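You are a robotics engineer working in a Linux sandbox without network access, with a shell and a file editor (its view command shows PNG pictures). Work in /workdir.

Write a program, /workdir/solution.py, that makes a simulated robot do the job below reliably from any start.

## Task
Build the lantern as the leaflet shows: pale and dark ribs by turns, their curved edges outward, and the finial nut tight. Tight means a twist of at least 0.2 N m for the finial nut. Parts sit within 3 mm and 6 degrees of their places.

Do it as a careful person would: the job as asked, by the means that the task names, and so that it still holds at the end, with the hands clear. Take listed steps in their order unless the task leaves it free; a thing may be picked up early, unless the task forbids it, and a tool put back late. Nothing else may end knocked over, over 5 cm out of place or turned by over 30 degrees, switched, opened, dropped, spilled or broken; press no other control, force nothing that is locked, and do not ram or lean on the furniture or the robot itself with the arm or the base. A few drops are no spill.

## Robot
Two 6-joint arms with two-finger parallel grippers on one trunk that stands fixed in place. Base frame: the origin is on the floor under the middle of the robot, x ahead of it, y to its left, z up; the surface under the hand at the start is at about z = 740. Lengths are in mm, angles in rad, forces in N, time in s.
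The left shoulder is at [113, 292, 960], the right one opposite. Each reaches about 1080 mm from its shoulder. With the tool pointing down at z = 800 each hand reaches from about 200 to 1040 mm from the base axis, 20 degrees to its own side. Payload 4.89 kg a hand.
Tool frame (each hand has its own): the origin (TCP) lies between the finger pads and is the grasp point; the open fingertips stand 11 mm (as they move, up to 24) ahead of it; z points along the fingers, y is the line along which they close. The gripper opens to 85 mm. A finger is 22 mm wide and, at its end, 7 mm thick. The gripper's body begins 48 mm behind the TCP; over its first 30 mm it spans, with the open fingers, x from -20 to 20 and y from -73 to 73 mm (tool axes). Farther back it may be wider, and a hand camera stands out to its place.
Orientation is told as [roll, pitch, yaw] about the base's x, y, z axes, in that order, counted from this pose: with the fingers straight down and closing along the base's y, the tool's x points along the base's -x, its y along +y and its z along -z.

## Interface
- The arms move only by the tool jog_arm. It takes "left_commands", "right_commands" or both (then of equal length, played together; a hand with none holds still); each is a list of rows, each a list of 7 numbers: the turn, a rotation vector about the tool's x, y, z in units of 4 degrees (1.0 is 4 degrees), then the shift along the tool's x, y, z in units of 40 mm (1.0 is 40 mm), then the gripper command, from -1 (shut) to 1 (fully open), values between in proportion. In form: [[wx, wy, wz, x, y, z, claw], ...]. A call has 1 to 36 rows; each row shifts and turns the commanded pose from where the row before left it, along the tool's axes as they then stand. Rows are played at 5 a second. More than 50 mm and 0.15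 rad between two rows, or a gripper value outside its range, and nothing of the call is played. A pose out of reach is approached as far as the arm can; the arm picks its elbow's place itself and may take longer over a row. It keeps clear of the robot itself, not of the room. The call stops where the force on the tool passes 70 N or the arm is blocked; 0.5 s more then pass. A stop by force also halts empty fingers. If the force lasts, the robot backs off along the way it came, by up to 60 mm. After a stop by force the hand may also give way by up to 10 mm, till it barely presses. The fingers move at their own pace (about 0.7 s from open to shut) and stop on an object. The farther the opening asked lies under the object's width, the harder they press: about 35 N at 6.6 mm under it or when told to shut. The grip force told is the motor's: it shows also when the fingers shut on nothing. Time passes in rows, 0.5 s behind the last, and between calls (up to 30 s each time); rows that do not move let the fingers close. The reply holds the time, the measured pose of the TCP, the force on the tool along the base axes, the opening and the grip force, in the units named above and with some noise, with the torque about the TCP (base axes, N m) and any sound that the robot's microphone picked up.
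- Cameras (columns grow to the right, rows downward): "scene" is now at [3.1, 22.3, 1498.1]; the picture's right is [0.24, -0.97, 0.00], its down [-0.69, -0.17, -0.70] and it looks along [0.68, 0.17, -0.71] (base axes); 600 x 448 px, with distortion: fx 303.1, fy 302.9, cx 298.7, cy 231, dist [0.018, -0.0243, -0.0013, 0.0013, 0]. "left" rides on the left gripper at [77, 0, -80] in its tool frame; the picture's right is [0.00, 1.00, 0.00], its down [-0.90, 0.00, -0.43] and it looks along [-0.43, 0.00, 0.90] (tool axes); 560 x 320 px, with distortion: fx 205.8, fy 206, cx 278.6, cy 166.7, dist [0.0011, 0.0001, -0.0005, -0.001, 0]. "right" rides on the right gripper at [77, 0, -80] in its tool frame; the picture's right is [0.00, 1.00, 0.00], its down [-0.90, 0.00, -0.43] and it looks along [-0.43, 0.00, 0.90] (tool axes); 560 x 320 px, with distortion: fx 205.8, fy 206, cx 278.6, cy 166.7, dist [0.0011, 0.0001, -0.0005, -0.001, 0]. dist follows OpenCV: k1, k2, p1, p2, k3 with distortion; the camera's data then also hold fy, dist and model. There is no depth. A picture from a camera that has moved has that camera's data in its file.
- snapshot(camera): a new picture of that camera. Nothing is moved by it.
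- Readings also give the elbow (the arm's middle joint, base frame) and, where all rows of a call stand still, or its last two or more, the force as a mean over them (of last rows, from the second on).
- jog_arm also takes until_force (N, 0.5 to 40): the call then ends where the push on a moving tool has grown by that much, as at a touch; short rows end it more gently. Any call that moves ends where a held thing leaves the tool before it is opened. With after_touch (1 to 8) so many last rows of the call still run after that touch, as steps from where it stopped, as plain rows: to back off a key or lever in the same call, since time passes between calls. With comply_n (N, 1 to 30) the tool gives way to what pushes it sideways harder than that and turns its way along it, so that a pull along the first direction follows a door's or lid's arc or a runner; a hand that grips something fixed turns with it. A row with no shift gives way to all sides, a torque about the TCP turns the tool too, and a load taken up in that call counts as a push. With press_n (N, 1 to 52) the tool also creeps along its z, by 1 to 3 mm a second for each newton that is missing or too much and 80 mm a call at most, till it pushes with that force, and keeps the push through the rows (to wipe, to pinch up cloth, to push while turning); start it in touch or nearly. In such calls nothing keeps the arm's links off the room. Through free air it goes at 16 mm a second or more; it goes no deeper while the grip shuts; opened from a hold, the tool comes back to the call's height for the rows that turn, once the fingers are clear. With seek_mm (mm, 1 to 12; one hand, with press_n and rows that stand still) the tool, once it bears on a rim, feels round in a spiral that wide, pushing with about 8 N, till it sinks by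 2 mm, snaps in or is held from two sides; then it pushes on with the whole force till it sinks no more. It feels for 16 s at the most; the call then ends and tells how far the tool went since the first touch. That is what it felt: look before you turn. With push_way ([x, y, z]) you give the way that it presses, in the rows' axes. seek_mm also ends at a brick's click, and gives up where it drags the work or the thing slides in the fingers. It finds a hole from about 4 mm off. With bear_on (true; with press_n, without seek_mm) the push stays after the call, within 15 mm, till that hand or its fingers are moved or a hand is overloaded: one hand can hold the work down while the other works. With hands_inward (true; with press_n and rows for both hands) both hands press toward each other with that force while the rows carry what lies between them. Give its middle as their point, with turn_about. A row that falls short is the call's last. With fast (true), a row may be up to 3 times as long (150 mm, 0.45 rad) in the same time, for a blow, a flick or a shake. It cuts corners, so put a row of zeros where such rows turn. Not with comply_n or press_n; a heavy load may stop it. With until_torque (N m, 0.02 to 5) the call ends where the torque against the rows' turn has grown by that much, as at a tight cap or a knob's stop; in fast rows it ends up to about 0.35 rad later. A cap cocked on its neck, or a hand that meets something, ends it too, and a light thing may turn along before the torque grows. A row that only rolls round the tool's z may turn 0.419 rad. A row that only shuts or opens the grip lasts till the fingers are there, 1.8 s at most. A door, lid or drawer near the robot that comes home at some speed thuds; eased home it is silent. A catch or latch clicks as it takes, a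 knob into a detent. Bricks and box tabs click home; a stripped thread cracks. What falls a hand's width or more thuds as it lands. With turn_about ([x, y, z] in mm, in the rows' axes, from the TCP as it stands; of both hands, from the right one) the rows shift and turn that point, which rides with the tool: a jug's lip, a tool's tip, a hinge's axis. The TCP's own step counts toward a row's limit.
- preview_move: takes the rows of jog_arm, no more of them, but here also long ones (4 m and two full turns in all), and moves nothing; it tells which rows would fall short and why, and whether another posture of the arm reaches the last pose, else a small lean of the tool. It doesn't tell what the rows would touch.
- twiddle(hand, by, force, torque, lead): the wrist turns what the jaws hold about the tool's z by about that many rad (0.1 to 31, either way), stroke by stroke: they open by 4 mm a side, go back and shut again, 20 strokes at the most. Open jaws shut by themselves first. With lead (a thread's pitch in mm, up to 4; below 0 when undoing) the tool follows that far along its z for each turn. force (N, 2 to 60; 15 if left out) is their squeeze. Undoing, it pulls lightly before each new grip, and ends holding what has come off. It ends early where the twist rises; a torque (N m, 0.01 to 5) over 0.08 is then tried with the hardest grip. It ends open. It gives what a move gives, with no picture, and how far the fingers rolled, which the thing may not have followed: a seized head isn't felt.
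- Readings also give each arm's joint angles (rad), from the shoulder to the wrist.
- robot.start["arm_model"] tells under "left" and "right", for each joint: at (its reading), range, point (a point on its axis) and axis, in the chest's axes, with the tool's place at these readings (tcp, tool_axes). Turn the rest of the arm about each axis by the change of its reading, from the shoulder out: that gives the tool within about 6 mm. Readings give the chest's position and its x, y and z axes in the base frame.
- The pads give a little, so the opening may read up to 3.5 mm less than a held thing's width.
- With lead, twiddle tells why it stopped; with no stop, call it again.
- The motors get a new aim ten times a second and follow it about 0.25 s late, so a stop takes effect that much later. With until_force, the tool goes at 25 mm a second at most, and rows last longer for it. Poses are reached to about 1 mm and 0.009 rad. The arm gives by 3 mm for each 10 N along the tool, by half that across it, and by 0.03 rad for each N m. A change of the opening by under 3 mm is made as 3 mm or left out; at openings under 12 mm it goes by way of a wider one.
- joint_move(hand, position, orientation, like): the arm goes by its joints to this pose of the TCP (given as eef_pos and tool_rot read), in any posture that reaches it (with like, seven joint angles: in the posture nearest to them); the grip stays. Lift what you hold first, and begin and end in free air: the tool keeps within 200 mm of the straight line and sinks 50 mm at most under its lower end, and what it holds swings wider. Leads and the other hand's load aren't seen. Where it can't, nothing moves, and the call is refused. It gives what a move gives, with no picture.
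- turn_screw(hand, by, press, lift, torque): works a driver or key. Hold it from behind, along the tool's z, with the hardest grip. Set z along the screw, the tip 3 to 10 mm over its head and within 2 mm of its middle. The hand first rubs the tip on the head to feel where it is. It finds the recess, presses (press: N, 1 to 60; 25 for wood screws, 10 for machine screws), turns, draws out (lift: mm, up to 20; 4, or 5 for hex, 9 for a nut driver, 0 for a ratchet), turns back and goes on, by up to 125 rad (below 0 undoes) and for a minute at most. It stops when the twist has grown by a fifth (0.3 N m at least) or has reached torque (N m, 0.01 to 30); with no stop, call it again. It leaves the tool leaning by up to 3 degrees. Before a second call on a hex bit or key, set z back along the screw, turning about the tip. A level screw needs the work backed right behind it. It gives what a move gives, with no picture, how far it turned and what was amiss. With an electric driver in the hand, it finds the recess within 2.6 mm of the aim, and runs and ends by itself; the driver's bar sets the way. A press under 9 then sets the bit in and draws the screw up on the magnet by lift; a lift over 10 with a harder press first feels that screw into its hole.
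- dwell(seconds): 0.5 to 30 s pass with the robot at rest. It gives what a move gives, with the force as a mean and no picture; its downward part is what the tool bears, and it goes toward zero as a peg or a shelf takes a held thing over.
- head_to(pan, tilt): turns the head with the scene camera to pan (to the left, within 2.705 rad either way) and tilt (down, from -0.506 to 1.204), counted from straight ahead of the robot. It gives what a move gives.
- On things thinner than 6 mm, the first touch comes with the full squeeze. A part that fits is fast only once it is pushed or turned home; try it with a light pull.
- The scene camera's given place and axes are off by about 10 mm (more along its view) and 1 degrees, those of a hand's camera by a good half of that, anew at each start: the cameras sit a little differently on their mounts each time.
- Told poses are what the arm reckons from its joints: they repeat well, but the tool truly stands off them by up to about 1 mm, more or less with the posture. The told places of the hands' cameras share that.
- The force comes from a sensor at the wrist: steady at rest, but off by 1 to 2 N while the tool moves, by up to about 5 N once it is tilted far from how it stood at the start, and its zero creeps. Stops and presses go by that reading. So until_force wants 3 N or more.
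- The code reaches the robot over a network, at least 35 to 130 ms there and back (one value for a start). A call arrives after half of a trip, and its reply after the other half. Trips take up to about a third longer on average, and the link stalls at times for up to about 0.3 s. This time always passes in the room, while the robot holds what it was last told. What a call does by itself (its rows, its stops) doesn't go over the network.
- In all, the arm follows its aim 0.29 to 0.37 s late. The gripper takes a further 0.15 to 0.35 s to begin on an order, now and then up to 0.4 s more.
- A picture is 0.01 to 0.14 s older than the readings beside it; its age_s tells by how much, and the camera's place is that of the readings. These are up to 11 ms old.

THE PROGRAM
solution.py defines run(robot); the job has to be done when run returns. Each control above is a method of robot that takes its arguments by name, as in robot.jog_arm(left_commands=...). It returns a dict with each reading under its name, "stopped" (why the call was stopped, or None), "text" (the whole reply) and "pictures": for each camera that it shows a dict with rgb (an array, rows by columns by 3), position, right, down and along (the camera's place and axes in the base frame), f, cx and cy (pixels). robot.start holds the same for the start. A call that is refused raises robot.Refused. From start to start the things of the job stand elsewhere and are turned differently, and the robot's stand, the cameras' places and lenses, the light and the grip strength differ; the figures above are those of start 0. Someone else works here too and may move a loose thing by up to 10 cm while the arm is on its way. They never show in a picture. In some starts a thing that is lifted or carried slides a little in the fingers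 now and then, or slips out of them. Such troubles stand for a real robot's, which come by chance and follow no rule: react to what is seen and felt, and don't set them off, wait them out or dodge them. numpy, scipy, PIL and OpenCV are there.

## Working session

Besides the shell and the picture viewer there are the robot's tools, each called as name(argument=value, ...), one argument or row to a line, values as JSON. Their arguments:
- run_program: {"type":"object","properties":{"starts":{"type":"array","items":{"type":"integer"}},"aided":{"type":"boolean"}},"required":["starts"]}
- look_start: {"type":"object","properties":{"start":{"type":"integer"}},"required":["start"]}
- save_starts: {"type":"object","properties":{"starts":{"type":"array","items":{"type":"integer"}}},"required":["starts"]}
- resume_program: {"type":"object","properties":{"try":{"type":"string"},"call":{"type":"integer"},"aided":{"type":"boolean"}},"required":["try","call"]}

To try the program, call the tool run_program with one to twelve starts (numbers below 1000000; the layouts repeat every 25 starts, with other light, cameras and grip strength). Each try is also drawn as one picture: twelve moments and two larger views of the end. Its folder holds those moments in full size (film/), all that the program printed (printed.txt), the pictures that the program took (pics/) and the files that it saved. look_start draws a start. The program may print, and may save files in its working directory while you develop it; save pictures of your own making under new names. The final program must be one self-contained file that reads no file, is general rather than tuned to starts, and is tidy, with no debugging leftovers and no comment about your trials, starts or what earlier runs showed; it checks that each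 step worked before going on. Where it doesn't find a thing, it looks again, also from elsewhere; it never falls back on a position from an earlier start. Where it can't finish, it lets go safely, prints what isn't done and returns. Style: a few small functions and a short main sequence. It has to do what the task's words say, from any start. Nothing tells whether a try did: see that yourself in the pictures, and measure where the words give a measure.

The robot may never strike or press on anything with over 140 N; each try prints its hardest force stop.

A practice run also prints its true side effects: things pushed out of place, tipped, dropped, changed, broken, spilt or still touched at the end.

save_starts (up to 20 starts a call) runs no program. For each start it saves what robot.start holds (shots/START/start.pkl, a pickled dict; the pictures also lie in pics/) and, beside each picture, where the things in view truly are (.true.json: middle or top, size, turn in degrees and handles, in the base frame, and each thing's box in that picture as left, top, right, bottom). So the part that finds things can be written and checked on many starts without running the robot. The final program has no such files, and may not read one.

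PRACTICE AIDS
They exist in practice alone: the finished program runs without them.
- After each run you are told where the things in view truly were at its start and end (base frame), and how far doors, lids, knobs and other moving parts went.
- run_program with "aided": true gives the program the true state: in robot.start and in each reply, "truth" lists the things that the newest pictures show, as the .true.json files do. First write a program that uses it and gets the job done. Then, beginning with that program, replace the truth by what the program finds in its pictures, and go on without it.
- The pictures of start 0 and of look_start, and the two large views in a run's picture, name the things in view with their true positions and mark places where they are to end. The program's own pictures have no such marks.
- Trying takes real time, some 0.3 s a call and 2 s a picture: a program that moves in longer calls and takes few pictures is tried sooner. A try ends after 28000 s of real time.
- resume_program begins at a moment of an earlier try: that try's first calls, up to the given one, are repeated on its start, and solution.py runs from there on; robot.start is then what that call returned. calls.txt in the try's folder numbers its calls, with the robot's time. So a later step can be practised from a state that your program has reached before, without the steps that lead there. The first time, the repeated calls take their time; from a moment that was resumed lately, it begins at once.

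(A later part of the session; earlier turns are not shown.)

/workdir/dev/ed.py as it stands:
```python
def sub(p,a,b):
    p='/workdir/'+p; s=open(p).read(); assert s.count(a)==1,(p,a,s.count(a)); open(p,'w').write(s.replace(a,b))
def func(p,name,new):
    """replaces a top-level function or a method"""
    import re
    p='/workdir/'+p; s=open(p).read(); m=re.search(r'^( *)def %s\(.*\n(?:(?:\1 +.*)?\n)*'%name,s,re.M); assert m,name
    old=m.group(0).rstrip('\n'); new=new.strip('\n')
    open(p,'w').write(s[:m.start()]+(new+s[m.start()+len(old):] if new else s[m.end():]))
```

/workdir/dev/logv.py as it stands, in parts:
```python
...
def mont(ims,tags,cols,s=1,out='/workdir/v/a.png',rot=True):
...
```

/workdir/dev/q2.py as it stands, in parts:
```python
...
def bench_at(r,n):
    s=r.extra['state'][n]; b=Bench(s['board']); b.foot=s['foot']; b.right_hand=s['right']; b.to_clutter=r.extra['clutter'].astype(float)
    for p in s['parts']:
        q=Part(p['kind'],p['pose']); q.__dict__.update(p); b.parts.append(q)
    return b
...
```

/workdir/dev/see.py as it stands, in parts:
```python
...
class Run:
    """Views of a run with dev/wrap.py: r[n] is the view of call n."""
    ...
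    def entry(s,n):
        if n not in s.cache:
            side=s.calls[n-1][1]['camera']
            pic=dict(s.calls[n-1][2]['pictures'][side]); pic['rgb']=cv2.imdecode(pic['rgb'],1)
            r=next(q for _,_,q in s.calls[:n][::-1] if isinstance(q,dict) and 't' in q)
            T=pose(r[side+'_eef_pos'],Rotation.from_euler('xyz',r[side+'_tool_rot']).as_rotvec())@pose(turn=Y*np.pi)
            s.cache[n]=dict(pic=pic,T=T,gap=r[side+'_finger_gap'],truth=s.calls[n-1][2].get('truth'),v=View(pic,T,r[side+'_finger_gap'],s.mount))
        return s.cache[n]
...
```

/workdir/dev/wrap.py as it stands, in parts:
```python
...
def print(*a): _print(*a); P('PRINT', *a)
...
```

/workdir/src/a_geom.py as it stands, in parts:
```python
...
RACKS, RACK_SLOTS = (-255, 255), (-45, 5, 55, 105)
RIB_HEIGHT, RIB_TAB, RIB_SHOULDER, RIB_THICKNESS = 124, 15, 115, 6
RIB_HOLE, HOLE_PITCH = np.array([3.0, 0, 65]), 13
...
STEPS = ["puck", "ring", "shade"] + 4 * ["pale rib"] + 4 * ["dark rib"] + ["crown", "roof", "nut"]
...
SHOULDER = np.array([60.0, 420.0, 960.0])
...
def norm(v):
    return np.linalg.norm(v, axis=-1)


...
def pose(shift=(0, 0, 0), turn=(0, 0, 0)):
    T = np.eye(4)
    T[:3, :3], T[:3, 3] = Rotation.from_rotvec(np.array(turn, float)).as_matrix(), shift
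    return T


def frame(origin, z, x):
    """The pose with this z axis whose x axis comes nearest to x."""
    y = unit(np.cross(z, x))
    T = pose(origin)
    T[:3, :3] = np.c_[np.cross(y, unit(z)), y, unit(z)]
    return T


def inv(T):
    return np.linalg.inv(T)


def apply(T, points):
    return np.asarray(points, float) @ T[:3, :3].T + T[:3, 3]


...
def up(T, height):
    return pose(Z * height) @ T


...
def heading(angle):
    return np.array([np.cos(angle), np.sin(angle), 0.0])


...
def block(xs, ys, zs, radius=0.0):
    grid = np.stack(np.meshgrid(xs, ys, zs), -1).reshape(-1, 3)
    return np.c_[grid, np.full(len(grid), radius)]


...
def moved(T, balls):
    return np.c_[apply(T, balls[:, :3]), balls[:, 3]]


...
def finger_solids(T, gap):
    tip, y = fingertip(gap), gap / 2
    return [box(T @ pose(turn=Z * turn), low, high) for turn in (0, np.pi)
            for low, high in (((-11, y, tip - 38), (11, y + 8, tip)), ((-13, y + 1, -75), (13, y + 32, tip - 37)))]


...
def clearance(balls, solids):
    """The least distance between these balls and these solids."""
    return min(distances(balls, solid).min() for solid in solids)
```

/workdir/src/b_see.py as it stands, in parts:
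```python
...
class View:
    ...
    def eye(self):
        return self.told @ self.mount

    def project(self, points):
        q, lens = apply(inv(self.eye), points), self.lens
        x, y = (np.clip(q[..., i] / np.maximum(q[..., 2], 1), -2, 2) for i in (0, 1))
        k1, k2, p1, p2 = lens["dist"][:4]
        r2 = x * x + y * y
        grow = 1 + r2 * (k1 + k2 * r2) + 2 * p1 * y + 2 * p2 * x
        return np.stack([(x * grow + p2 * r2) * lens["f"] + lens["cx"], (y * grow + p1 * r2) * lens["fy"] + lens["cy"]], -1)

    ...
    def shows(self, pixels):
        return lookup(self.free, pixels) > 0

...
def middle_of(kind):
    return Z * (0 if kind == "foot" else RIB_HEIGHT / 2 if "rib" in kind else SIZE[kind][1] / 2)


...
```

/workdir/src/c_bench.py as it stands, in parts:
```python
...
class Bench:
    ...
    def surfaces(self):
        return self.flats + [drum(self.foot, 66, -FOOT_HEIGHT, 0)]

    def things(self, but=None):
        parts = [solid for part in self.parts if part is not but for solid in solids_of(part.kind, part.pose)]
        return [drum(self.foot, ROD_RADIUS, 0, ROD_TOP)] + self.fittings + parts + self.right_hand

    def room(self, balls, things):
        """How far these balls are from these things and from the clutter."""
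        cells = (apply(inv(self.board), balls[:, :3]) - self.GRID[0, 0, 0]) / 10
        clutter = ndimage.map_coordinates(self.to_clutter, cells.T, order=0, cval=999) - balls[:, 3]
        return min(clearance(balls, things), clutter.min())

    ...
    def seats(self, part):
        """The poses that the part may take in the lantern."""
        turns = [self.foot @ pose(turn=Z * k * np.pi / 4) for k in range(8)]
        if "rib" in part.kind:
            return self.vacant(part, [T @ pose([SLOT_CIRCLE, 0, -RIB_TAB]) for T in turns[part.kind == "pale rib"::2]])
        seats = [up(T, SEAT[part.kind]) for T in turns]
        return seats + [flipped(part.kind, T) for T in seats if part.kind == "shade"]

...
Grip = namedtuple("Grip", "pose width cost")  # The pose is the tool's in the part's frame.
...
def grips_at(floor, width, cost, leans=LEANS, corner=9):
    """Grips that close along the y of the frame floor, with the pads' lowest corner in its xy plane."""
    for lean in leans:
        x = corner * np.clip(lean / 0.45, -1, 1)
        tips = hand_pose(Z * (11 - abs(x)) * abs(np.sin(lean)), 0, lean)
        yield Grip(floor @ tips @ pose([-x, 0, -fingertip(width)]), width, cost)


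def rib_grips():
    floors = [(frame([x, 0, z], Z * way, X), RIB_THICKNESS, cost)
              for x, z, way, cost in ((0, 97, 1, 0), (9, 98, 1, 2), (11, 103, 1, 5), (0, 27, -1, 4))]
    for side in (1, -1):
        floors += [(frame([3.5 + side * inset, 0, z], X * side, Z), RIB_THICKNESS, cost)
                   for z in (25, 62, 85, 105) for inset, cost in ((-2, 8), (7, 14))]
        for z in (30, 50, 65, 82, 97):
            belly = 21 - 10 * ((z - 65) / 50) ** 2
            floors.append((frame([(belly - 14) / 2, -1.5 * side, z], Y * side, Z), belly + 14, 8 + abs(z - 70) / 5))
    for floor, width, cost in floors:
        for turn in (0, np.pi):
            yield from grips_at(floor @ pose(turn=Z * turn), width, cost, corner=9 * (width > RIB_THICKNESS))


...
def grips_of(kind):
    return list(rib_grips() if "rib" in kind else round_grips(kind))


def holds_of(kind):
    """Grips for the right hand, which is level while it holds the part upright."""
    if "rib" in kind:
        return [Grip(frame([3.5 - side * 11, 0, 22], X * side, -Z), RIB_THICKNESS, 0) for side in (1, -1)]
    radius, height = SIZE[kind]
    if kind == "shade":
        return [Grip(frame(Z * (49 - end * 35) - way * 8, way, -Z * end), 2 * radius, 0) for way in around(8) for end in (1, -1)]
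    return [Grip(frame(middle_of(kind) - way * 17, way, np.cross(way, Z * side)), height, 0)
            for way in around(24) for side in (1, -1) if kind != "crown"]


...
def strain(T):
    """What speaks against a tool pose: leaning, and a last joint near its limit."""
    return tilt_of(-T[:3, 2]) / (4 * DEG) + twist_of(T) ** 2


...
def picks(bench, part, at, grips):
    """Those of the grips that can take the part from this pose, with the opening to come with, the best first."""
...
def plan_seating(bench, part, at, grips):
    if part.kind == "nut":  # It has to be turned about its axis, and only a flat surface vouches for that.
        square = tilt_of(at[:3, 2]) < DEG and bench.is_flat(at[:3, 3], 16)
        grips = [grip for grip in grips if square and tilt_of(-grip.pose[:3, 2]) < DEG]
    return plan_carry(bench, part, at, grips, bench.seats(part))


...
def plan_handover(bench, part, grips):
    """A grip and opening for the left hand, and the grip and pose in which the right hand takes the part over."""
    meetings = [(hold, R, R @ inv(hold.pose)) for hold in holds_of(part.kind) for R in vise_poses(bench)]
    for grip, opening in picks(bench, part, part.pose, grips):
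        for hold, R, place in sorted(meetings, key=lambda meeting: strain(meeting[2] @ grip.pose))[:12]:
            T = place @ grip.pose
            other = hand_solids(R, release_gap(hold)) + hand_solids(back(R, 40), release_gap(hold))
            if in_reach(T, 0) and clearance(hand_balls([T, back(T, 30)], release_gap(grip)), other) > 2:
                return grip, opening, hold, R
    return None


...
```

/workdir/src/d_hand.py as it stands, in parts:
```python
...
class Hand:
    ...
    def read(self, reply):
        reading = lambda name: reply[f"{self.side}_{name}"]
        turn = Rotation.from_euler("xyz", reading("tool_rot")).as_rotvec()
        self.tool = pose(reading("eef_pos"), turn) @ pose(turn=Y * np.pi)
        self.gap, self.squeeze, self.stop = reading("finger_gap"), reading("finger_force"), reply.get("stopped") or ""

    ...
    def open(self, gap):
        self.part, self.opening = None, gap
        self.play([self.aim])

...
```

```bash
cd /workdir && cat dev/logv.py dev/q2.py dev/q10.py; grep -n -e INJECT -e PRINT -e '^drag' -e '^hand_over' -e plan_ runs/018_start335/out.txt | cut -c1-150 | sed -n 8,60p
```

```text
import sys,pickle,cv2,numpy as np
def mont(ims,tags,cols,s=1,out='/workdir/v/a.png',rot=True):
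    o=[]
    for im,t in zip(ims,tags):
        im=im[::-1,::-1,::-1].copy() if rot else im[:,:,::-1].copy()
        im=cv2.resize(im,None,fx=s,fy=s,interpolation=cv2.INTER_CUBIC if s>1 else cv2.INTER_AREA) if s!=1 else im
        cv2.putText(im,str(t),(4,14),0,0.5,(0,255,255),1); o.append(im)
    h=max(i.shape[0] for i in o); w=max(i.shape[1] for i in o)
    M=np.zeros((-(-len(o)//cols)*h,cols*w,3),np.uint8)
    for k,i in enumerate(o): M[k//cols*h:k//cols*h+i.shape[0],k%cols*w:k%cols*w+i.shape[1]]=i
    cv2.imwrite(out,M)
if __name__=='__main__':
    L=pickle.load(open(sys.argv[1],'rb')); idx=list(map(int,sys.argv[4:]))
    mont([L[i]['pic']['rgb'][:,130:430] for i in idx],[f"{i} {L[i]['tag']}" for i in idx],int(sys.argv[2]),float(sys.argv[3]))
exec(open('see.py').read())
CASES=[]
for d in sorted(glob.glob('/workdir/runs/017_*')):
    r=Run(d); seen=[]
    for c in r.extra['cases']:
        if 'pose' not in c: continue
        t=c['truth']
        if any(norm(np.array(t['centre'])-s)<3 for s in seen): continue
        seen.append(np.array(t['centre'])); c['run']=r; c['name']=d[-3:]+':%d'%c['a']; CASES.append(c)
def snaps(c,a,b): return [n for n in c['run'].snaps if c[a]<n<=c[b]]
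def bench_at(r,n):
    s=r.extra['state'][n]; b=Bench(s['board']); b.foot=s['foot']; b.right_hand=s['right']; b.to_clutter=r.extra['clutter'].astype(float)
    for p in s['parts']:
        q=Part(p['kind'],p['pose']); q.__dict__.update(p); b.parts.append(q)
    return b
if __name__=='__main__':
    ims=[];tags=[]
    for i,c in enumerate(CASES):
        t=c['truth']; T=c['pose']
        print(i,c['name'],c['kind'][:4],'truth',t['centre'],t['tilt'],t['yaw'],'fit err',apply(T,middle_of(c['kind'])+3.5*X)-t['centre'],'tilt %.0f'%tilt(T),'y.z %.2f'%T[2,1],'from drop %.0f'%norm((apply(c['guess'],Z*62)-t['centre'])[:2]))
        e=c['run'].entry(snaps(c,'c','d')[0]); im=cv2.resize(e['pic']['rgb'],None,fx=1.4,fy=1.4,interpolation=cv2.INTER_CUBIC)
        ims.append(cv2.getRectSubPix(im,(250,250),tuple(map(float,e['v'].project(np.array(t['centre'],float))*1.4)))); tags.append(i)
    mont(ims,tags,6)
exec(open('q2.py').read().split("if __name__")[0])
for i,c in enumerate(CASES):
    b=bench_at(c['run'],snaps(c,'c','d')[-1]); part=b.parts[c['index']]; part.pose=c['pose']; G=grips_of(part.kind); t0=time.time()
    p=plan_seating(b,part,part.pose,G); k='seat'
    if not p: p=plan_handover(b,part,G); k='hand'
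    if p: T=part.pose@p[0].pose; print(i,k,'w',round(p[0].width),'open',round(p[1]),'at',p[0].pose[:3,3].round(),'z',p[0].pose[:3,2].round(1),'lean %.0f'%(tilt_of(-T[:3,2])/DEG),'%.1fs'%(time.time()-t0)); continue
    p=plan_drag(b,part)
    if not p: print(i,'NONE','%.1fs'%(time.time()-t0)); continue
    T,s=p; print(i,'drag tip',apply(inv(part.pose)@T,Z*24).round(),'lean %.0f'%(tilt_of(-T[:3,2])/DEG),'shift',(s@part.pose[:3,:3]).round(),'%.1fs'%(time.time()-t0),end=' ')
    part.pose=pose(s)@part.pose; print('then',plan_handover(b,part,G) is not None)
223:  plan_regrip (0.0s) None
224:  plan_handover (0.4s) lean 110 width 35 open 55 at [973.6 311.1 776.7] tilt 160.0 x -90
234:hand_over
254:  plan_seating (0.1s) lean 0 width 6 open 26 at [ 660.9  180.7 1106.5] tilt 180.0 x -138
287:  plan_seating (0.1s) lean 0 width 6 open 26 at [876.6 502.2 871.8] tilt 180.0 x -135
315:  plan_seating (0.1s) lean 5 width 6 open 26 at [623.5  37.  872.7] tilt 175.0 x -135
344:  plan_seating (0.1s) lean 0 width 6 open 26 at [586.7  70.9 871.8] tilt 180.0 x -135
356:  INJECT drop at row 15 of 31
358:PRINT The pale rib: it slipped out of the fingers.
491:PRINT The pale rib: it is not to be seen.
512:  plan_seating (0.4s) None
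513:  plan_regrip (0.0s) None
514:  plan_handover (1.2s) None
515:  plan_drag (23.2s) None
516:PRINT The pale rib: there is no way to grip it.
531:  plan_seating (0.2s) None
532:  plan_regrip (0.0s) None
533:  plan_handover (0.9s) None
534:  plan_drag (20.9s) None
535:PRINT The pale rib: there is no way to grip it.
667:PRINT The pale rib: it is not to be seen.
800:PRINT The pale rib: it is not to be seen.
936:PRINT The pale rib: it is not to be seen.
1068:PRINT The pale rib: it is not to be seen.
1203:PRINT The pale rib: it is not to be seen.
1336:PRINT The pale rib: it is not to be seen.
1473:PRINT The pale rib: it is not to be seen.
1606:PRINT The pale rib: it is not to be seen.
1607:PRINT Stopped: the pale rib doesn't get to its place. Not mounted: pale rib, dark rib, dark rib, dark rib, dark rib, crown, roof, nut.
```

```bash
cd /workdir && sed -n 310,566p runs/018_start330/out.txt | grep -v -e snap -e clear_path -e follow_foot -e '    #' | cut -c1-170
```

```text
PRINT The pale rib: it slipped out of the fingers.
recover pale rib
find pale rib
  recognise (0.2s) pale rib 0.17 [703.9 203.5 755.8] tilt 0.2 x -109 ERR [-13.4  16.1  50.8] true tilt 90 yaw -64.0
  seek_out (3.5s) pale rib 0.31 [856.5  76.  739.5] tilt 24.0 x 84 ERR [116.4 -98.3  28.9] true tilt 90 yaw -64.0
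  recognise (0.2s) pale rib 0.13 [856.5  76.  739.5] tilt 24.0 x 84 ERR [116.4 -98.3  28.9] true tilt 90 yaw -64.0
  shift_of (0.1s) dark rib 0.7 edges 0.64 ERR [-0.1  0.2 -1.6] true tilt 0 yaw 45.0
  shift_of (0.1s) dark rib 0.3 edges 0.66 ERR [ 0.3  0.9 -1.6] true tilt 0 yaw 45.0
  shift_of (0.0s) dark rib 0.2 edges 0.50 ERR [ 0.7  0.1 -1.6] true tilt 0 yaw -135.0
  seek_out (26.1s) dark rib 0.31 [553.4 177.5 749.8] tilt 1.0 x -135 ERR [ 0.9  0.6 -1.3] true tilt 0 yaw -135.0
  shift_of (0.0s) dark rib 0.3 edges 0.66 ERR [ 1.1 -0.2 -1.6] true tilt 0 yaw -135.0
  shift_of (0.1s) pale rib inf edges 0.14 ERR [116.4 -98.3  28.9] true tilt 90 yaw -64.0
  seek_out (27.5s) pale rib 0.29 [658.5 176.5 761.4] tilt 89.8 x -51 ERR [-7.3 28.9 -8.9] true tilt 90 yaw -64.0
  shift_of (0.1s) crown 0.3 edges 0.61 ERR [ 0.5  0.7 -0.9] true tilt 0 yaw -135.0
  shift_of (0.1s) roof 0.1 edges 0.85 ERR [-0.2  1.2  0.8] true tilt 16 yaw -34.0
  shift_of (0.0s) nut 0.1 edges 0.71 ERR [ 1.  -0.3 -1.1] true tilt 0 yaw 35.0
  recognise (0.2s) pale rib 0.29 [658.5 176.5 761.4] tilt 89.8 x -51 ERR [-7.3 28.9 -8.9] true tilt 90 yaw -64.0
  seek_out (9.4s) pale rib 0.27 [755.2 238.4 759.3] tilt 91.0 x 134 ERR [-12.4  20.   -5.4] true tilt 90 yaw -64.0
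  recognise (0.2s) pale rib 0.22 [755.2 238.4 759.3] tilt 91.0 x 134 ERR [-12.4  20.   -5.4] true tilt 90 yaw -64.0
  shift_of (0.1s) dark rib 0.3 edges 0.63 ERR [-0.1  0.2 -1.6] true tilt 0 yaw 45.0
  shift_of (0.1s) dark rib 0.1 edges 0.71 ERR [ 0.3  0.9 -1.6] true tilt 0 yaw 45.0
  shift_of (0.1s) dark rib 0.5 edges 0.60 ERR [ 0.9  0.6 -1.3] true tilt 0 yaw -135.0
  shift_of (0.1s) dark rib 0.4 edges 0.69 ERR [ 1.1 -0.2 -1.6] true tilt 0 yaw -135.0
  shift_of (0.0s) pale rib inf edges 0.25 ERR [-12.4  20.   -5.4] true tilt 90 yaw -64.0
  seek_out (27.3s) pale rib 0.25 [796.1 212.5 750.6] tilt 84.4 x -110 ERR [33.8 68.8 -7. ] true tilt 90 yaw -64.0
  shift_of (0.1s) crown 0.1 edges 0.63 ERR [ 0.5  0.7 -0.9] true tilt 0 yaw -135.0
  shift_of (0.1s) roof 0.1 edges 0.84 ERR [-0.2  1.2  0.8] true tilt 16 yaw -34.0
  shift_of (0.0s) nut 0.2 edges 0.74 ERR [ 1.  -0.3 -1.1] true tilt 0 yaw 35.0
  recognise (0.2s) pale rib 0.25 [796.1 212.5 750.6] tilt 84.4 x -110 ERR [33.8 68.8 -7. ] true tilt 90 yaw -64.0
  seek_out (10.0s) pale rib 0.27 [771.7 212.5 739.8] tilt 79.4 x 117 ERR [ -0.9   5.3 -16.3] true tilt 90 yaw -64.0
  recognise (0.1s) pale rib 0.41 [649.9 160.9 749.4] tilt 82.3 x -73 ERR [-8.  -3.7 -7.6] true tilt 90 yaw -64.0
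  plan_seating (0.1s) None
  plan_regrip (0.0s) None
  plan_handover (0.7s) None
  plan_drag (0.2s) [720.1 194.8 792.5] tilt 180.0 x 180 shift [64.7 26.8  0. ]
drag pale rib
find pale rib
  recognise (0.2s) pale rib 0.25 [701.6 182.3 749.4] tilt 82.3 x -73 ERR [29.8  3.7  0.4] true tilt 90 yaw -71.0
  seek_out (3.5s) pale rib 0.27 [944.5  14.6 742.6] tilt 55.7 x -57 ERR [ 186.  -143.3   21.4] true tilt 90 yaw -71.0
  recognise (0.2s) pale rib 0.26 [944.5  14.6 742.6] tilt 55.7 x -57 ERR [ 186.  -143.3   21.4] true tilt 90 yaw -71.0
  shift_of (0.1s) dark rib 0.7 edges 0.67 ERR [-0.1  0.2 -1.6] true tilt 0 yaw 45.0
  shift_of (0.1s) dark rib 0.7 edges 0.66 ERR [ 0.3  0.9 -1.6] true tilt 0 yaw 45.0
  shift_of (0.1s) dark rib 0.1 edges 0.62 ERR [ 0.9  0.6 -1.3] true tilt 0 yaw -135.0
  shift_of (0.1s) dark rib 0.5 edges 0.65 ERR [ 1.1 -0.2 -1.6] true tilt 0 yaw -135.0
  shift_of (0.1s) pale rib inf edges 0.23 ERR [ 186.  -143.3   21.4] true tilt 90 yaw -71.0
  seek_out (24.4s) pale rib 0.26 [684.4 205.2 761.8] tilt 82.4 x -3 ERR [ 8.7 36.9  7.5] true tilt 90 yaw -71.0
  shift_of (0.1s) crown 0.0 edges 0.65 ERR [ 0.5  0.7 -0.9] true tilt 0 yaw -135.0
  shift_of (0.1s) roof 0.3 edges 0.81 ERR [-0.2  1.2  0.8] true tilt 16 yaw -34.0
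  shift_of (0.1s) nut 0.3 edges 0.71 ERR [ 1.  -0.3 -1.1] true tilt 0 yaw 35.0
  recognise (0.2s) pale rib 0.32 [684.4 205.2 761.8] tilt 82.4 x -3 ERR [ 8.7 36.9  7.5] true tilt 90 yaw -71.0
  seek_out (8.8s) pale rib 0.28 [788.1 221.7 754.7] tilt 89.1 x 108 ERR [-1.8  7.3 -2.1] true tilt 90 yaw -71.0
  recognise (0.1s) pale rib 0.26 [788.1 221.7 754.7] tilt 89.1 x 108 ERR [-1.8  7.3 -2.1] true tilt 90 yaw -71.0
  shift_of (0.1s) dark rib 0.1 edges 0.66 ERR [-0.1  0.2 -1.6] true tilt 0 yaw 45.0
  shift_of (0.1s) dark rib 0.3 edges 0.70 ERR [ 0.3  0.9 -1.6] true tilt 0 yaw 45.0
  shift_of (0.0s) dark rib 0.4 edges 0.66 ERR [ 0.9  0.6 -1.3] true tilt 0 yaw -135.0
  shift_of (0.0s) dark rib 0.4 edges 0.68 ERR [ 1.1 -0.2 -1.6] true tilt 0 yaw -135.0
  shift_of (0.0s) pale rib 1.8 edges 0.33 ERR [-1.8  7.3 -2.1] true tilt 90 yaw -71.0
  seek_out (24.3s) pale rib 0.27 [785.4 229.  754.1] tilt 90.5 x 111 ERR [-3.7 12.2 -2.1] true tilt 90 yaw -71.0
  shift_of (0.1s) crown 0.2 edges 0.68 ERR [ 0.5  0.7 -0.9] true tilt 0 yaw -135.0
  shift_of (0.1s) roof 0.0 edges 0.83 ERR [-0.2  1.2  0.8] true tilt 16 yaw -34.0
  shift_of (0.0s) nut 0.1 edges 0.75 ERR [ 1.  -0.3 -1.1] true tilt 0 yaw 35.0
  recognise (0.2s) pale rib 0.30 [785.4 229.  754.1] tilt 90.5 x 111 ERR [-3.7 12.2 -2.1] true tilt 90 yaw -71.0
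  seek_out (10.6s) pale rib 0.28 [786.4 226.4 754.1] tilt 90.1 x 109 ERR [-2.9 10.2 -2. ] true tilt 90 yaw -71.0
  recognise (0.2s) pale rib 0.26 [786.4 226.4 754.1] tilt 90.1 x 109 ERR [-2.9 10.2 -2. ] true tilt 90 yaw -71.0
  shift_of (0.1s) dark rib 0.3 edges 0.59 ERR [-0.1  0.2 -1.6] true tilt 0 yaw 45.0
  shift_of (0.1s) dark rib 0.5 edges 0.68 ERR [ 0.3  0.9 -1.6] true tilt 0 yaw 45.0
  shift_of (0.1s) dark rib 0.2 edges 0.65 ERR [ 0.9  0.6 -1.3] true tilt 0 yaw -135.0
  shift_of (0.1s) dark rib 0.6 edges 0.68 ERR [ 1.1 -0.2 -1.6] true tilt 0 yaw -135.0
  shift_of (0.0s) pale rib 3.0 edges 0.25 ERR [-2.9 10.2 -2. ] true tilt 90 yaw -71.0
  seek_out (24.5s) pale rib 0.28 [786.4 226.4 754.1] tilt 90.1 x 109 ERR [-2.9 10.2 -2. ] true tilt 90 yaw -71.0
  shift_of (0.1s) crown 0.1 edges 0.68 ERR [ 0.5  0.7 -0.9] true tilt 0 yaw -135.0
  shift_of (0.0s) roof 0.1 edges 0.83 ERR [-0.2  1.2  0.8] true tilt 16 yaw -34.0
  shift_of (0.0s) nut 0.2 edges 0.74 ERR [ 1.  -0.3 -1.1] true tilt 0 yaw 35.0
  recognise (0.2s) pale rib 0.29 [786.4 226.4 754.1] tilt 90.1 x 109 ERR [-2.9 10.2 -2. ] true tilt 90 yaw -71.0
  seek_out (10.5s) pale rib 0.30 [883.9  70.9 749.8] tilt 87.2 x 127 ERR [ 103.1 -162.6   -5.1] true tilt 90 yaw -71.0
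PRINT The pale rib: it is not to be seen.
recover pale rib
find pale rib
  recognise (0.2s) pale rib 0.19 [883.9  70.9 746.8] tilt 87.2 x 127 ERR [ 103.1 -162.6   -8.1] true tilt 90 yaw -71.0
  seek_out (4.0s) pale rib 0.30 [1028.3   -0.3  757.8] tilt 86.5 x 39 ERR [ 250. -160.    6.] true tilt 90 yaw -71.0
PRINT The pale rib: there is no place to look at it from.
```

```bash
cd /workdir/dev && cat > r1.py <<'EOF'
exec(open('see.py').read())
# usage: r1.py run  first_call  count : shows crops around the true place of the loose rib
import sys
def crop(r,n,c,size=260,s=1.5):
    e=r.entry(n); im=cv2.resize(e['pic']['rgb'],None,fx=s,fy=s,interpolation=cv2.INTER_CUBIC)
    return cv2.getRectSubPix(im,(size,size),tuple(map(float,e['v'].project(np.array(c,float))*s)))
def best_views(r,a,b,c,k):
    L=[n for n in r.snaps if a<=n<=b and r[n].shows(r[n].project(np.array([c],float)))[0]]
    return sorted(L,key=lambda n:norm(r[n].eye[:3,3]-c))[:k]
if __name__=='__main__':
    ims=[];tags=[]
    for name,a,b,c,k in eval(sys.argv[1]):
        r=Run(name)
        for n in best_views(r,a,b,c,k): ims.append(crop(r,n,c)); tags.append('%s %d'%(name[-3:],n))
    mont(ims,tags,int(sys.argv[2]))
EOF
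sed -n 358,515p ../runs/018_start335/out.txt | grep -v -e snap -e clear_path -e follow_foot -e '    #' -e shift_of| cut -c1-150; sed -n 352,358p ../runs/018_start335/out.txt | cut -c1-200;  sed -n 306,310p ../runs/018_start330/out.txt | cut -c1-100; sed -n 216,220p ../runs/018_start332/out.txt | cut -c1-100
```

```text
PRINT The pale rib: it slipped out of the fingers.
recover pale rib
find pale rib
  recognise (0.2s) pale rib 0.12 [618.3 352.5 739.7] tilt 0.2 x 152 ERR [-59.6  64.2 -21.3] true tilt 0 yaw -179.0
  seek_out (2.6s) pale rib 0.41 [729.3 456.3 772.9] tilt 87.8 x -52 ERR [ 10.7 122.1 -51. ] true tilt 0 yaw -179.0
  recognise (0.2s) pale rib 0.25 [729.3 456.3 772.9] tilt 87.8 x -52 ERR [ 10.7 122.1 -51. ] true tilt 0 yaw -179.0
  seek_out (27.1s) pale rib 0.29 [853.3 499.4 764.2] tilt 97.1 x -14 ERR [116.5 167.1 -63. ] true tilt 0 yaw 0.0
  recognise (0.2s) pale rib 0.24 [853.3 499.4 764.2] tilt 97.1 x -14 ERR [116.5 167.1 -63. ] true tilt 0 yaw 0.0
  seek_out (8.9s) pale rib 0.25 [952.1 417.1 750.1] tilt 85.9 x -126 ERR [122.1 165.9 -65.7] true tilt 0 yaw 0.0
  recognise (0.2s) pale rib 0.32 [952.1 417.1 750.1] tilt 85.9 x -126 ERR [122.1 165.9 -65.7] true tilt 0 yaw 0.0
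  seek_out (26.3s) dark rib 0.31 [519.  143.8 752.9] tilt 2.1 x -135 ERR [0.6 1.1 1.8] true tilt 0 yaw -135.0
  seek_out (28.8s) pale rib 0.29 [943.1 407.9 758.8] tilt 88.0 x -92 ERR [117.9 162.2 -58.5] true tilt 0 yaw 0.0
  recognise (0.2s) pale rib 0.23 [943.1 407.9 758.8] tilt 88.0 x -92 ERR [117.9 162.2 -58.5] true tilt 0 yaw 0.0
  seek_out (12.1s) pale rib 0.28 [943.1 407.9 758.8] tilt 88.0 x -92 ERR [117.9 162.2 -58.5] true tilt 0 yaw 0.0
  recognise (0.1s) pale rib 0.24 [943.1 407.9 758.8] tilt 88.0 x -92 ERR [117.9 162.2 -58.5] true tilt 0 yaw 0.0
  seek_out (20.1s) dark rib 0.30 [516.  141.6 750.4] tilt 0.0 x -135 ERR [-0.5  0.1 -0.6] true tilt 0 yaw -135.0
  seek_out (22.1s) pale rib 0.28 [943.1 407.9 758.8] tilt 88.0 x -92 ERR [117.9 162.2 -58.5] true tilt 0 yaw 0.0
  recognise (0.1s) pale rib 0.23 [943.1 407.9 758.8] tilt 88.0 x -92 ERR [117.9 162.2 -58.5] true tilt 0 yaw 0.0
  seek_out (11.5s) pale rib 0.25 [964.  447.2 871.1] tilt 165.6 x -133 ERR [168.8 143.7 -11.1] true tilt 0 yaw 0.0
PRINT The pale rib: it is not to be seen.
recover pale rib
find pale rib
  recognise (0.2s) pale rib 0.18 [964.  447.2 871.1] tilt 165.6 x -133 ERR [168.8 143.7 -11.1] true tilt 0 yaw 0.0
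  seek_out (2.9s) pale rib 0.34 [1087.5  242.2  750.2] tilt 87.4 x -52 ERR [259.6 -89.7 -71.9] true tilt 0 yaw 0.0
  recognise (0.2s) pale rib 0.41 [1089.1  222.8  741.2] tilt 91.2 x 136 ERR [ 261.1 -109.   -80.1] true tilt 0 yaw 0.0
  plan_seating (0.4s) None
  plan_regrip (0.0s) None
  plan_handover (1.2s) None
  plan_drag (23.2s) None
    #192 t=420 jog_ l 1  [586.6  71.  871.9] F [0.1 0.  0.4] gap 6.0 
    #193 t=423 jog_ l 4 {'until_force': 20} [585.9  71.  917.1] F [-0.8  0.  -0.5] gap 6.0 
put
  clear_path (0.8s) [587.  71. 948.] [620. 352. 948.] [728. 340. 948.] [728. 340. 923.]
  INJECT drop at row 15 of 31
    #194 t=430 jog_ l 1  [618.7 352.6 948.3] F [ 0.5 -0.3  0.3] gap 0.0 
PRINT The pale rib: it slipped out of the fingers.
put
  clear_path (0.5s) [623. 106. 921.] [765. 276. 921.] [765. 276. 921.]
  INJECT drop at row 3 of 12
    #163 t=339 jog_ l 1  [703.5 203.3 921.6] F [0.1 0.  0.4] gap 0.0 
PRINT The pale rib: it slipped out of the fingers.
put
  clear_path (0.3s) [912. 468. 946.] [764. 306. 946.] [764. 306. 921.]
  INJECT drop at row 2 of 14
    #113 t=250 jog_ l 1  [862.4 414.2 946.3] F [ 0.5 -0.3  0.1] gap 0.0 
PRINT The pale rib: it slipped out of the fingers.
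```

```bash
cd /workdir/dev && python3 r1.py "[('018_start330',164,215,(722,194,759),4),('018_start332',114,135,(941,396,762),2),('018_start331',192,202,(745,158,753),1),('018_start336',197,206,(677,426,753),1)]" 4
```

```text
(no output)
```

View /workdir/v/a.png

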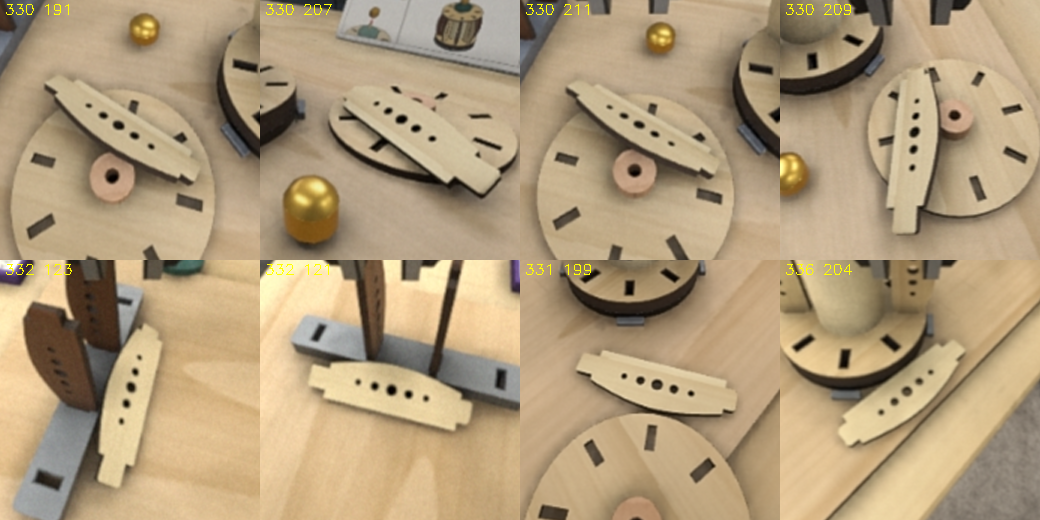

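```bash
cd /workdir/dev && cat > /tmp/e1.py <<'EOF'
import sys; sys.path.insert(0,'/workdir/dev')
from ed import *
C='src/c_bench.py'
func(C,'rib_grips','''
def on_tab(grip, shoulder):
    """The grip, shifted toward the rib's end until the pads are clear of the shoulder at this height."""
    edge, outward = block([-11], [-3, 0, 3], [shoulder]), Z * np.sign(shoulder - RIB_HEIGHT / 2)
    while clearance(edge, finger_solids(grip.pose, grip.width)) < 1.5:
        grip = grip._replace(pose=pose(outward) @ grip.pose)
    return grip


def rib_grips():
    """Grips on the faces, from an end or a long edge, and grips across the long edges or a tab."""
    floors = [(frame([x, 0, z], Z * way, X), RIB_THICKNESS, cost)
              for x, z, way, cost in ((0, 97, 1, 0), (9, 98, 1, 2), (11, 103, 1, 5), (0, 27, -1, 4))]
    for side in (1, -1):
        floors += [(frame([3.5 + side * inset, 0, z], X * side, Z), RIB_THICKNESS, cost)
                   for z in (25, 62, 85, 105) for inset, cost in ((-2, 8), (7, 14))]
        for z in (20, 30, 50, 65, 82, 97, 110):
            belly = 21 - 10 * ((z - 65) / 50) ** 2
            floors.append((frame([(belly - 14) / 2, -1.5 * side, z], Y * side, Z), belly + 14, 8 + abs(z - 70) / 5))
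        floors += [(frame([0, -1.5 * side, z], Y * side, Z), TAB_WIDTH, 22) for z in (RIB_TAB, RIB_SHOULDER)]
    for floor, width, cost in floors:
        for turn in (0, np.pi):
            for grip in grips_at(floor @ pose(turn=Z * turn), width, cost, corner=9 * (width > RIB_THICKNESS)):
                yield on_tab(grip, floor[2, 3]) if width == TAB_WIDTH else grip
''')
sub('src/a_geom.py','RIB_HEIGHT, RIB_TAB, RIB_SHOULDER, RIB_THICKNESS = 124, 15, 115, 6','RIB_HEIGHT, RIB_TAB, RIB_SHOULDER, RIB_THICKNESS, TAB_WIDTH = 124, 15, 115, 6, 16')
sub(C,'''[Grip(frame([3.5 - side * 11, 0, 22], X * side, -Z), RIB_THICKNESS, 0) for side in (1, -1)]''','''[Grip(frame([3.5 - side * 11, 0, z], X * side, -Z), RIB_THICKNESS, z / 5) for side in (1, -1) for z in (22, 55)]''')
sub(C,'''key=lambda meeting: strain(meeting[2] @ grip.pose))[:12]:''','''key=lambda meeting: meeting[0].cost + strain(meeting[2] @ grip.pose))[:20]:''')
EOF
python3 /tmp/e1.py && cat > r2.py <<'EOF'
exec(open('q2.py').read().split("CASES=[]")[0]+'def bench_at'+open('q2.py').read().split("def bench_at")[1].split("if __name__")[0])
def states():
    "benches at the moment a rib was taken"
    out=[]
    for d in sorted(glob.glob('/workdir/runs/01[78]_*')):
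        r=Run(d); done=set()
        for n,s in sorted(r.extra['state'].items()):
            k=sum(p['mounted'] for p in s['parts'])
            if 3<=k<=10 and k not in done and len(s['parts'])==14 and not s['right']:
                done.add(k); out.append((d[-3:],k,bench_at(r,n)))
    return out
def synth(count,seed=0):
    rng=np.random.default_rng(seed); S=states(); import copy
    while count:
        name,k,b=S[rng.integers(len(S))]; b=copy.deepcopy(b)
        part=max([p for p in b.parts if p.kind==STEPS[k] and not p.mounted],key=lambda p:norm(p.middle-SHOULDER))
        seat=min(b.seats(part),key=lambda T:norm((T-part.pose)[:2,3])); s=np.clip(rng.uniform(-.2,1.2),0,1)
        at=part.pose[:3,3]*(1-s)+seat[:3,3]*s
        for _ in range(30):
            a=rng.uniform(0,2*np.pi); c=at+heading(a)*rng.uniform(20,105); c[2]=b.board[2,3]+3
            w=heading(a+rng.normal(0,.6)+np.pi*(rng.random()<.15))
            T=frame(c,w,np.cross(Z,w)*rng.choice([-1,1]))@pose(-middle_of('rib'))
            u,n,_=apply(inv(b.board),c)
            if n<-140: continue
            if n<-105 or n>175 or abs(u)>340: T=up(T,-10)
            balls=moved(T,block([-11,4,14],[0],np.linspace(15,115,14),2.9)); balls=np.vstack([balls,moved(T,block([-5,5],[0],[3,121],2.9)),moved(T,block([18],[0],[50,65,80],2.9))])
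            if b.room(balls,b.things(part)+b.surfaces())>-.2: break
        else: continue
        part.pose=T; count-=1
        yield name,k,b,part
if __name__=='__main__':
    from collections import Counter
    tally=Counter(); hard=[]
    for name,k,b,part in synth(int(sys.argv[1])):
        G=grips_of(part.kind)
        p=plan_seating(b,part,part.pose,G); how='seat'
        if not p: p=plan_handover(b,part,G); how='hand'
        key=(how,'tab' if p[0].width==16 else 'end' if p[0].width<28 else 'body') if p else 'none'
        tally[key]+=1
        if not p:
            hard.append((name,k,b.board,b.foot,[dict(q.__dict__) for q in b.parts],b.parts.index(part),b.to_clutter.astype(np.float16)))
            L=inv(b.board)@part.pose; print(name,k,'mid',apply(L,Z*62).round(),'axis',L[:2,2].round(1),'picks',len(list(picks(b,part,part.pose,G))))
    print(tally); pickle.dump(hard,open('/tmp/hard.pkl','wb'))
EOF
time python3 r2.py 150
```

```text
324 3 mid [-294.   18.    3.] axis [ 0. -1.] picks 0
Counter({('hand', 'body'): 115, ('hand', 'tab'): 18, ('hand', 'end'): 16, 'none': 1})
real	2m27.119s
user	2m25.495s
sys	0m0.727s
```

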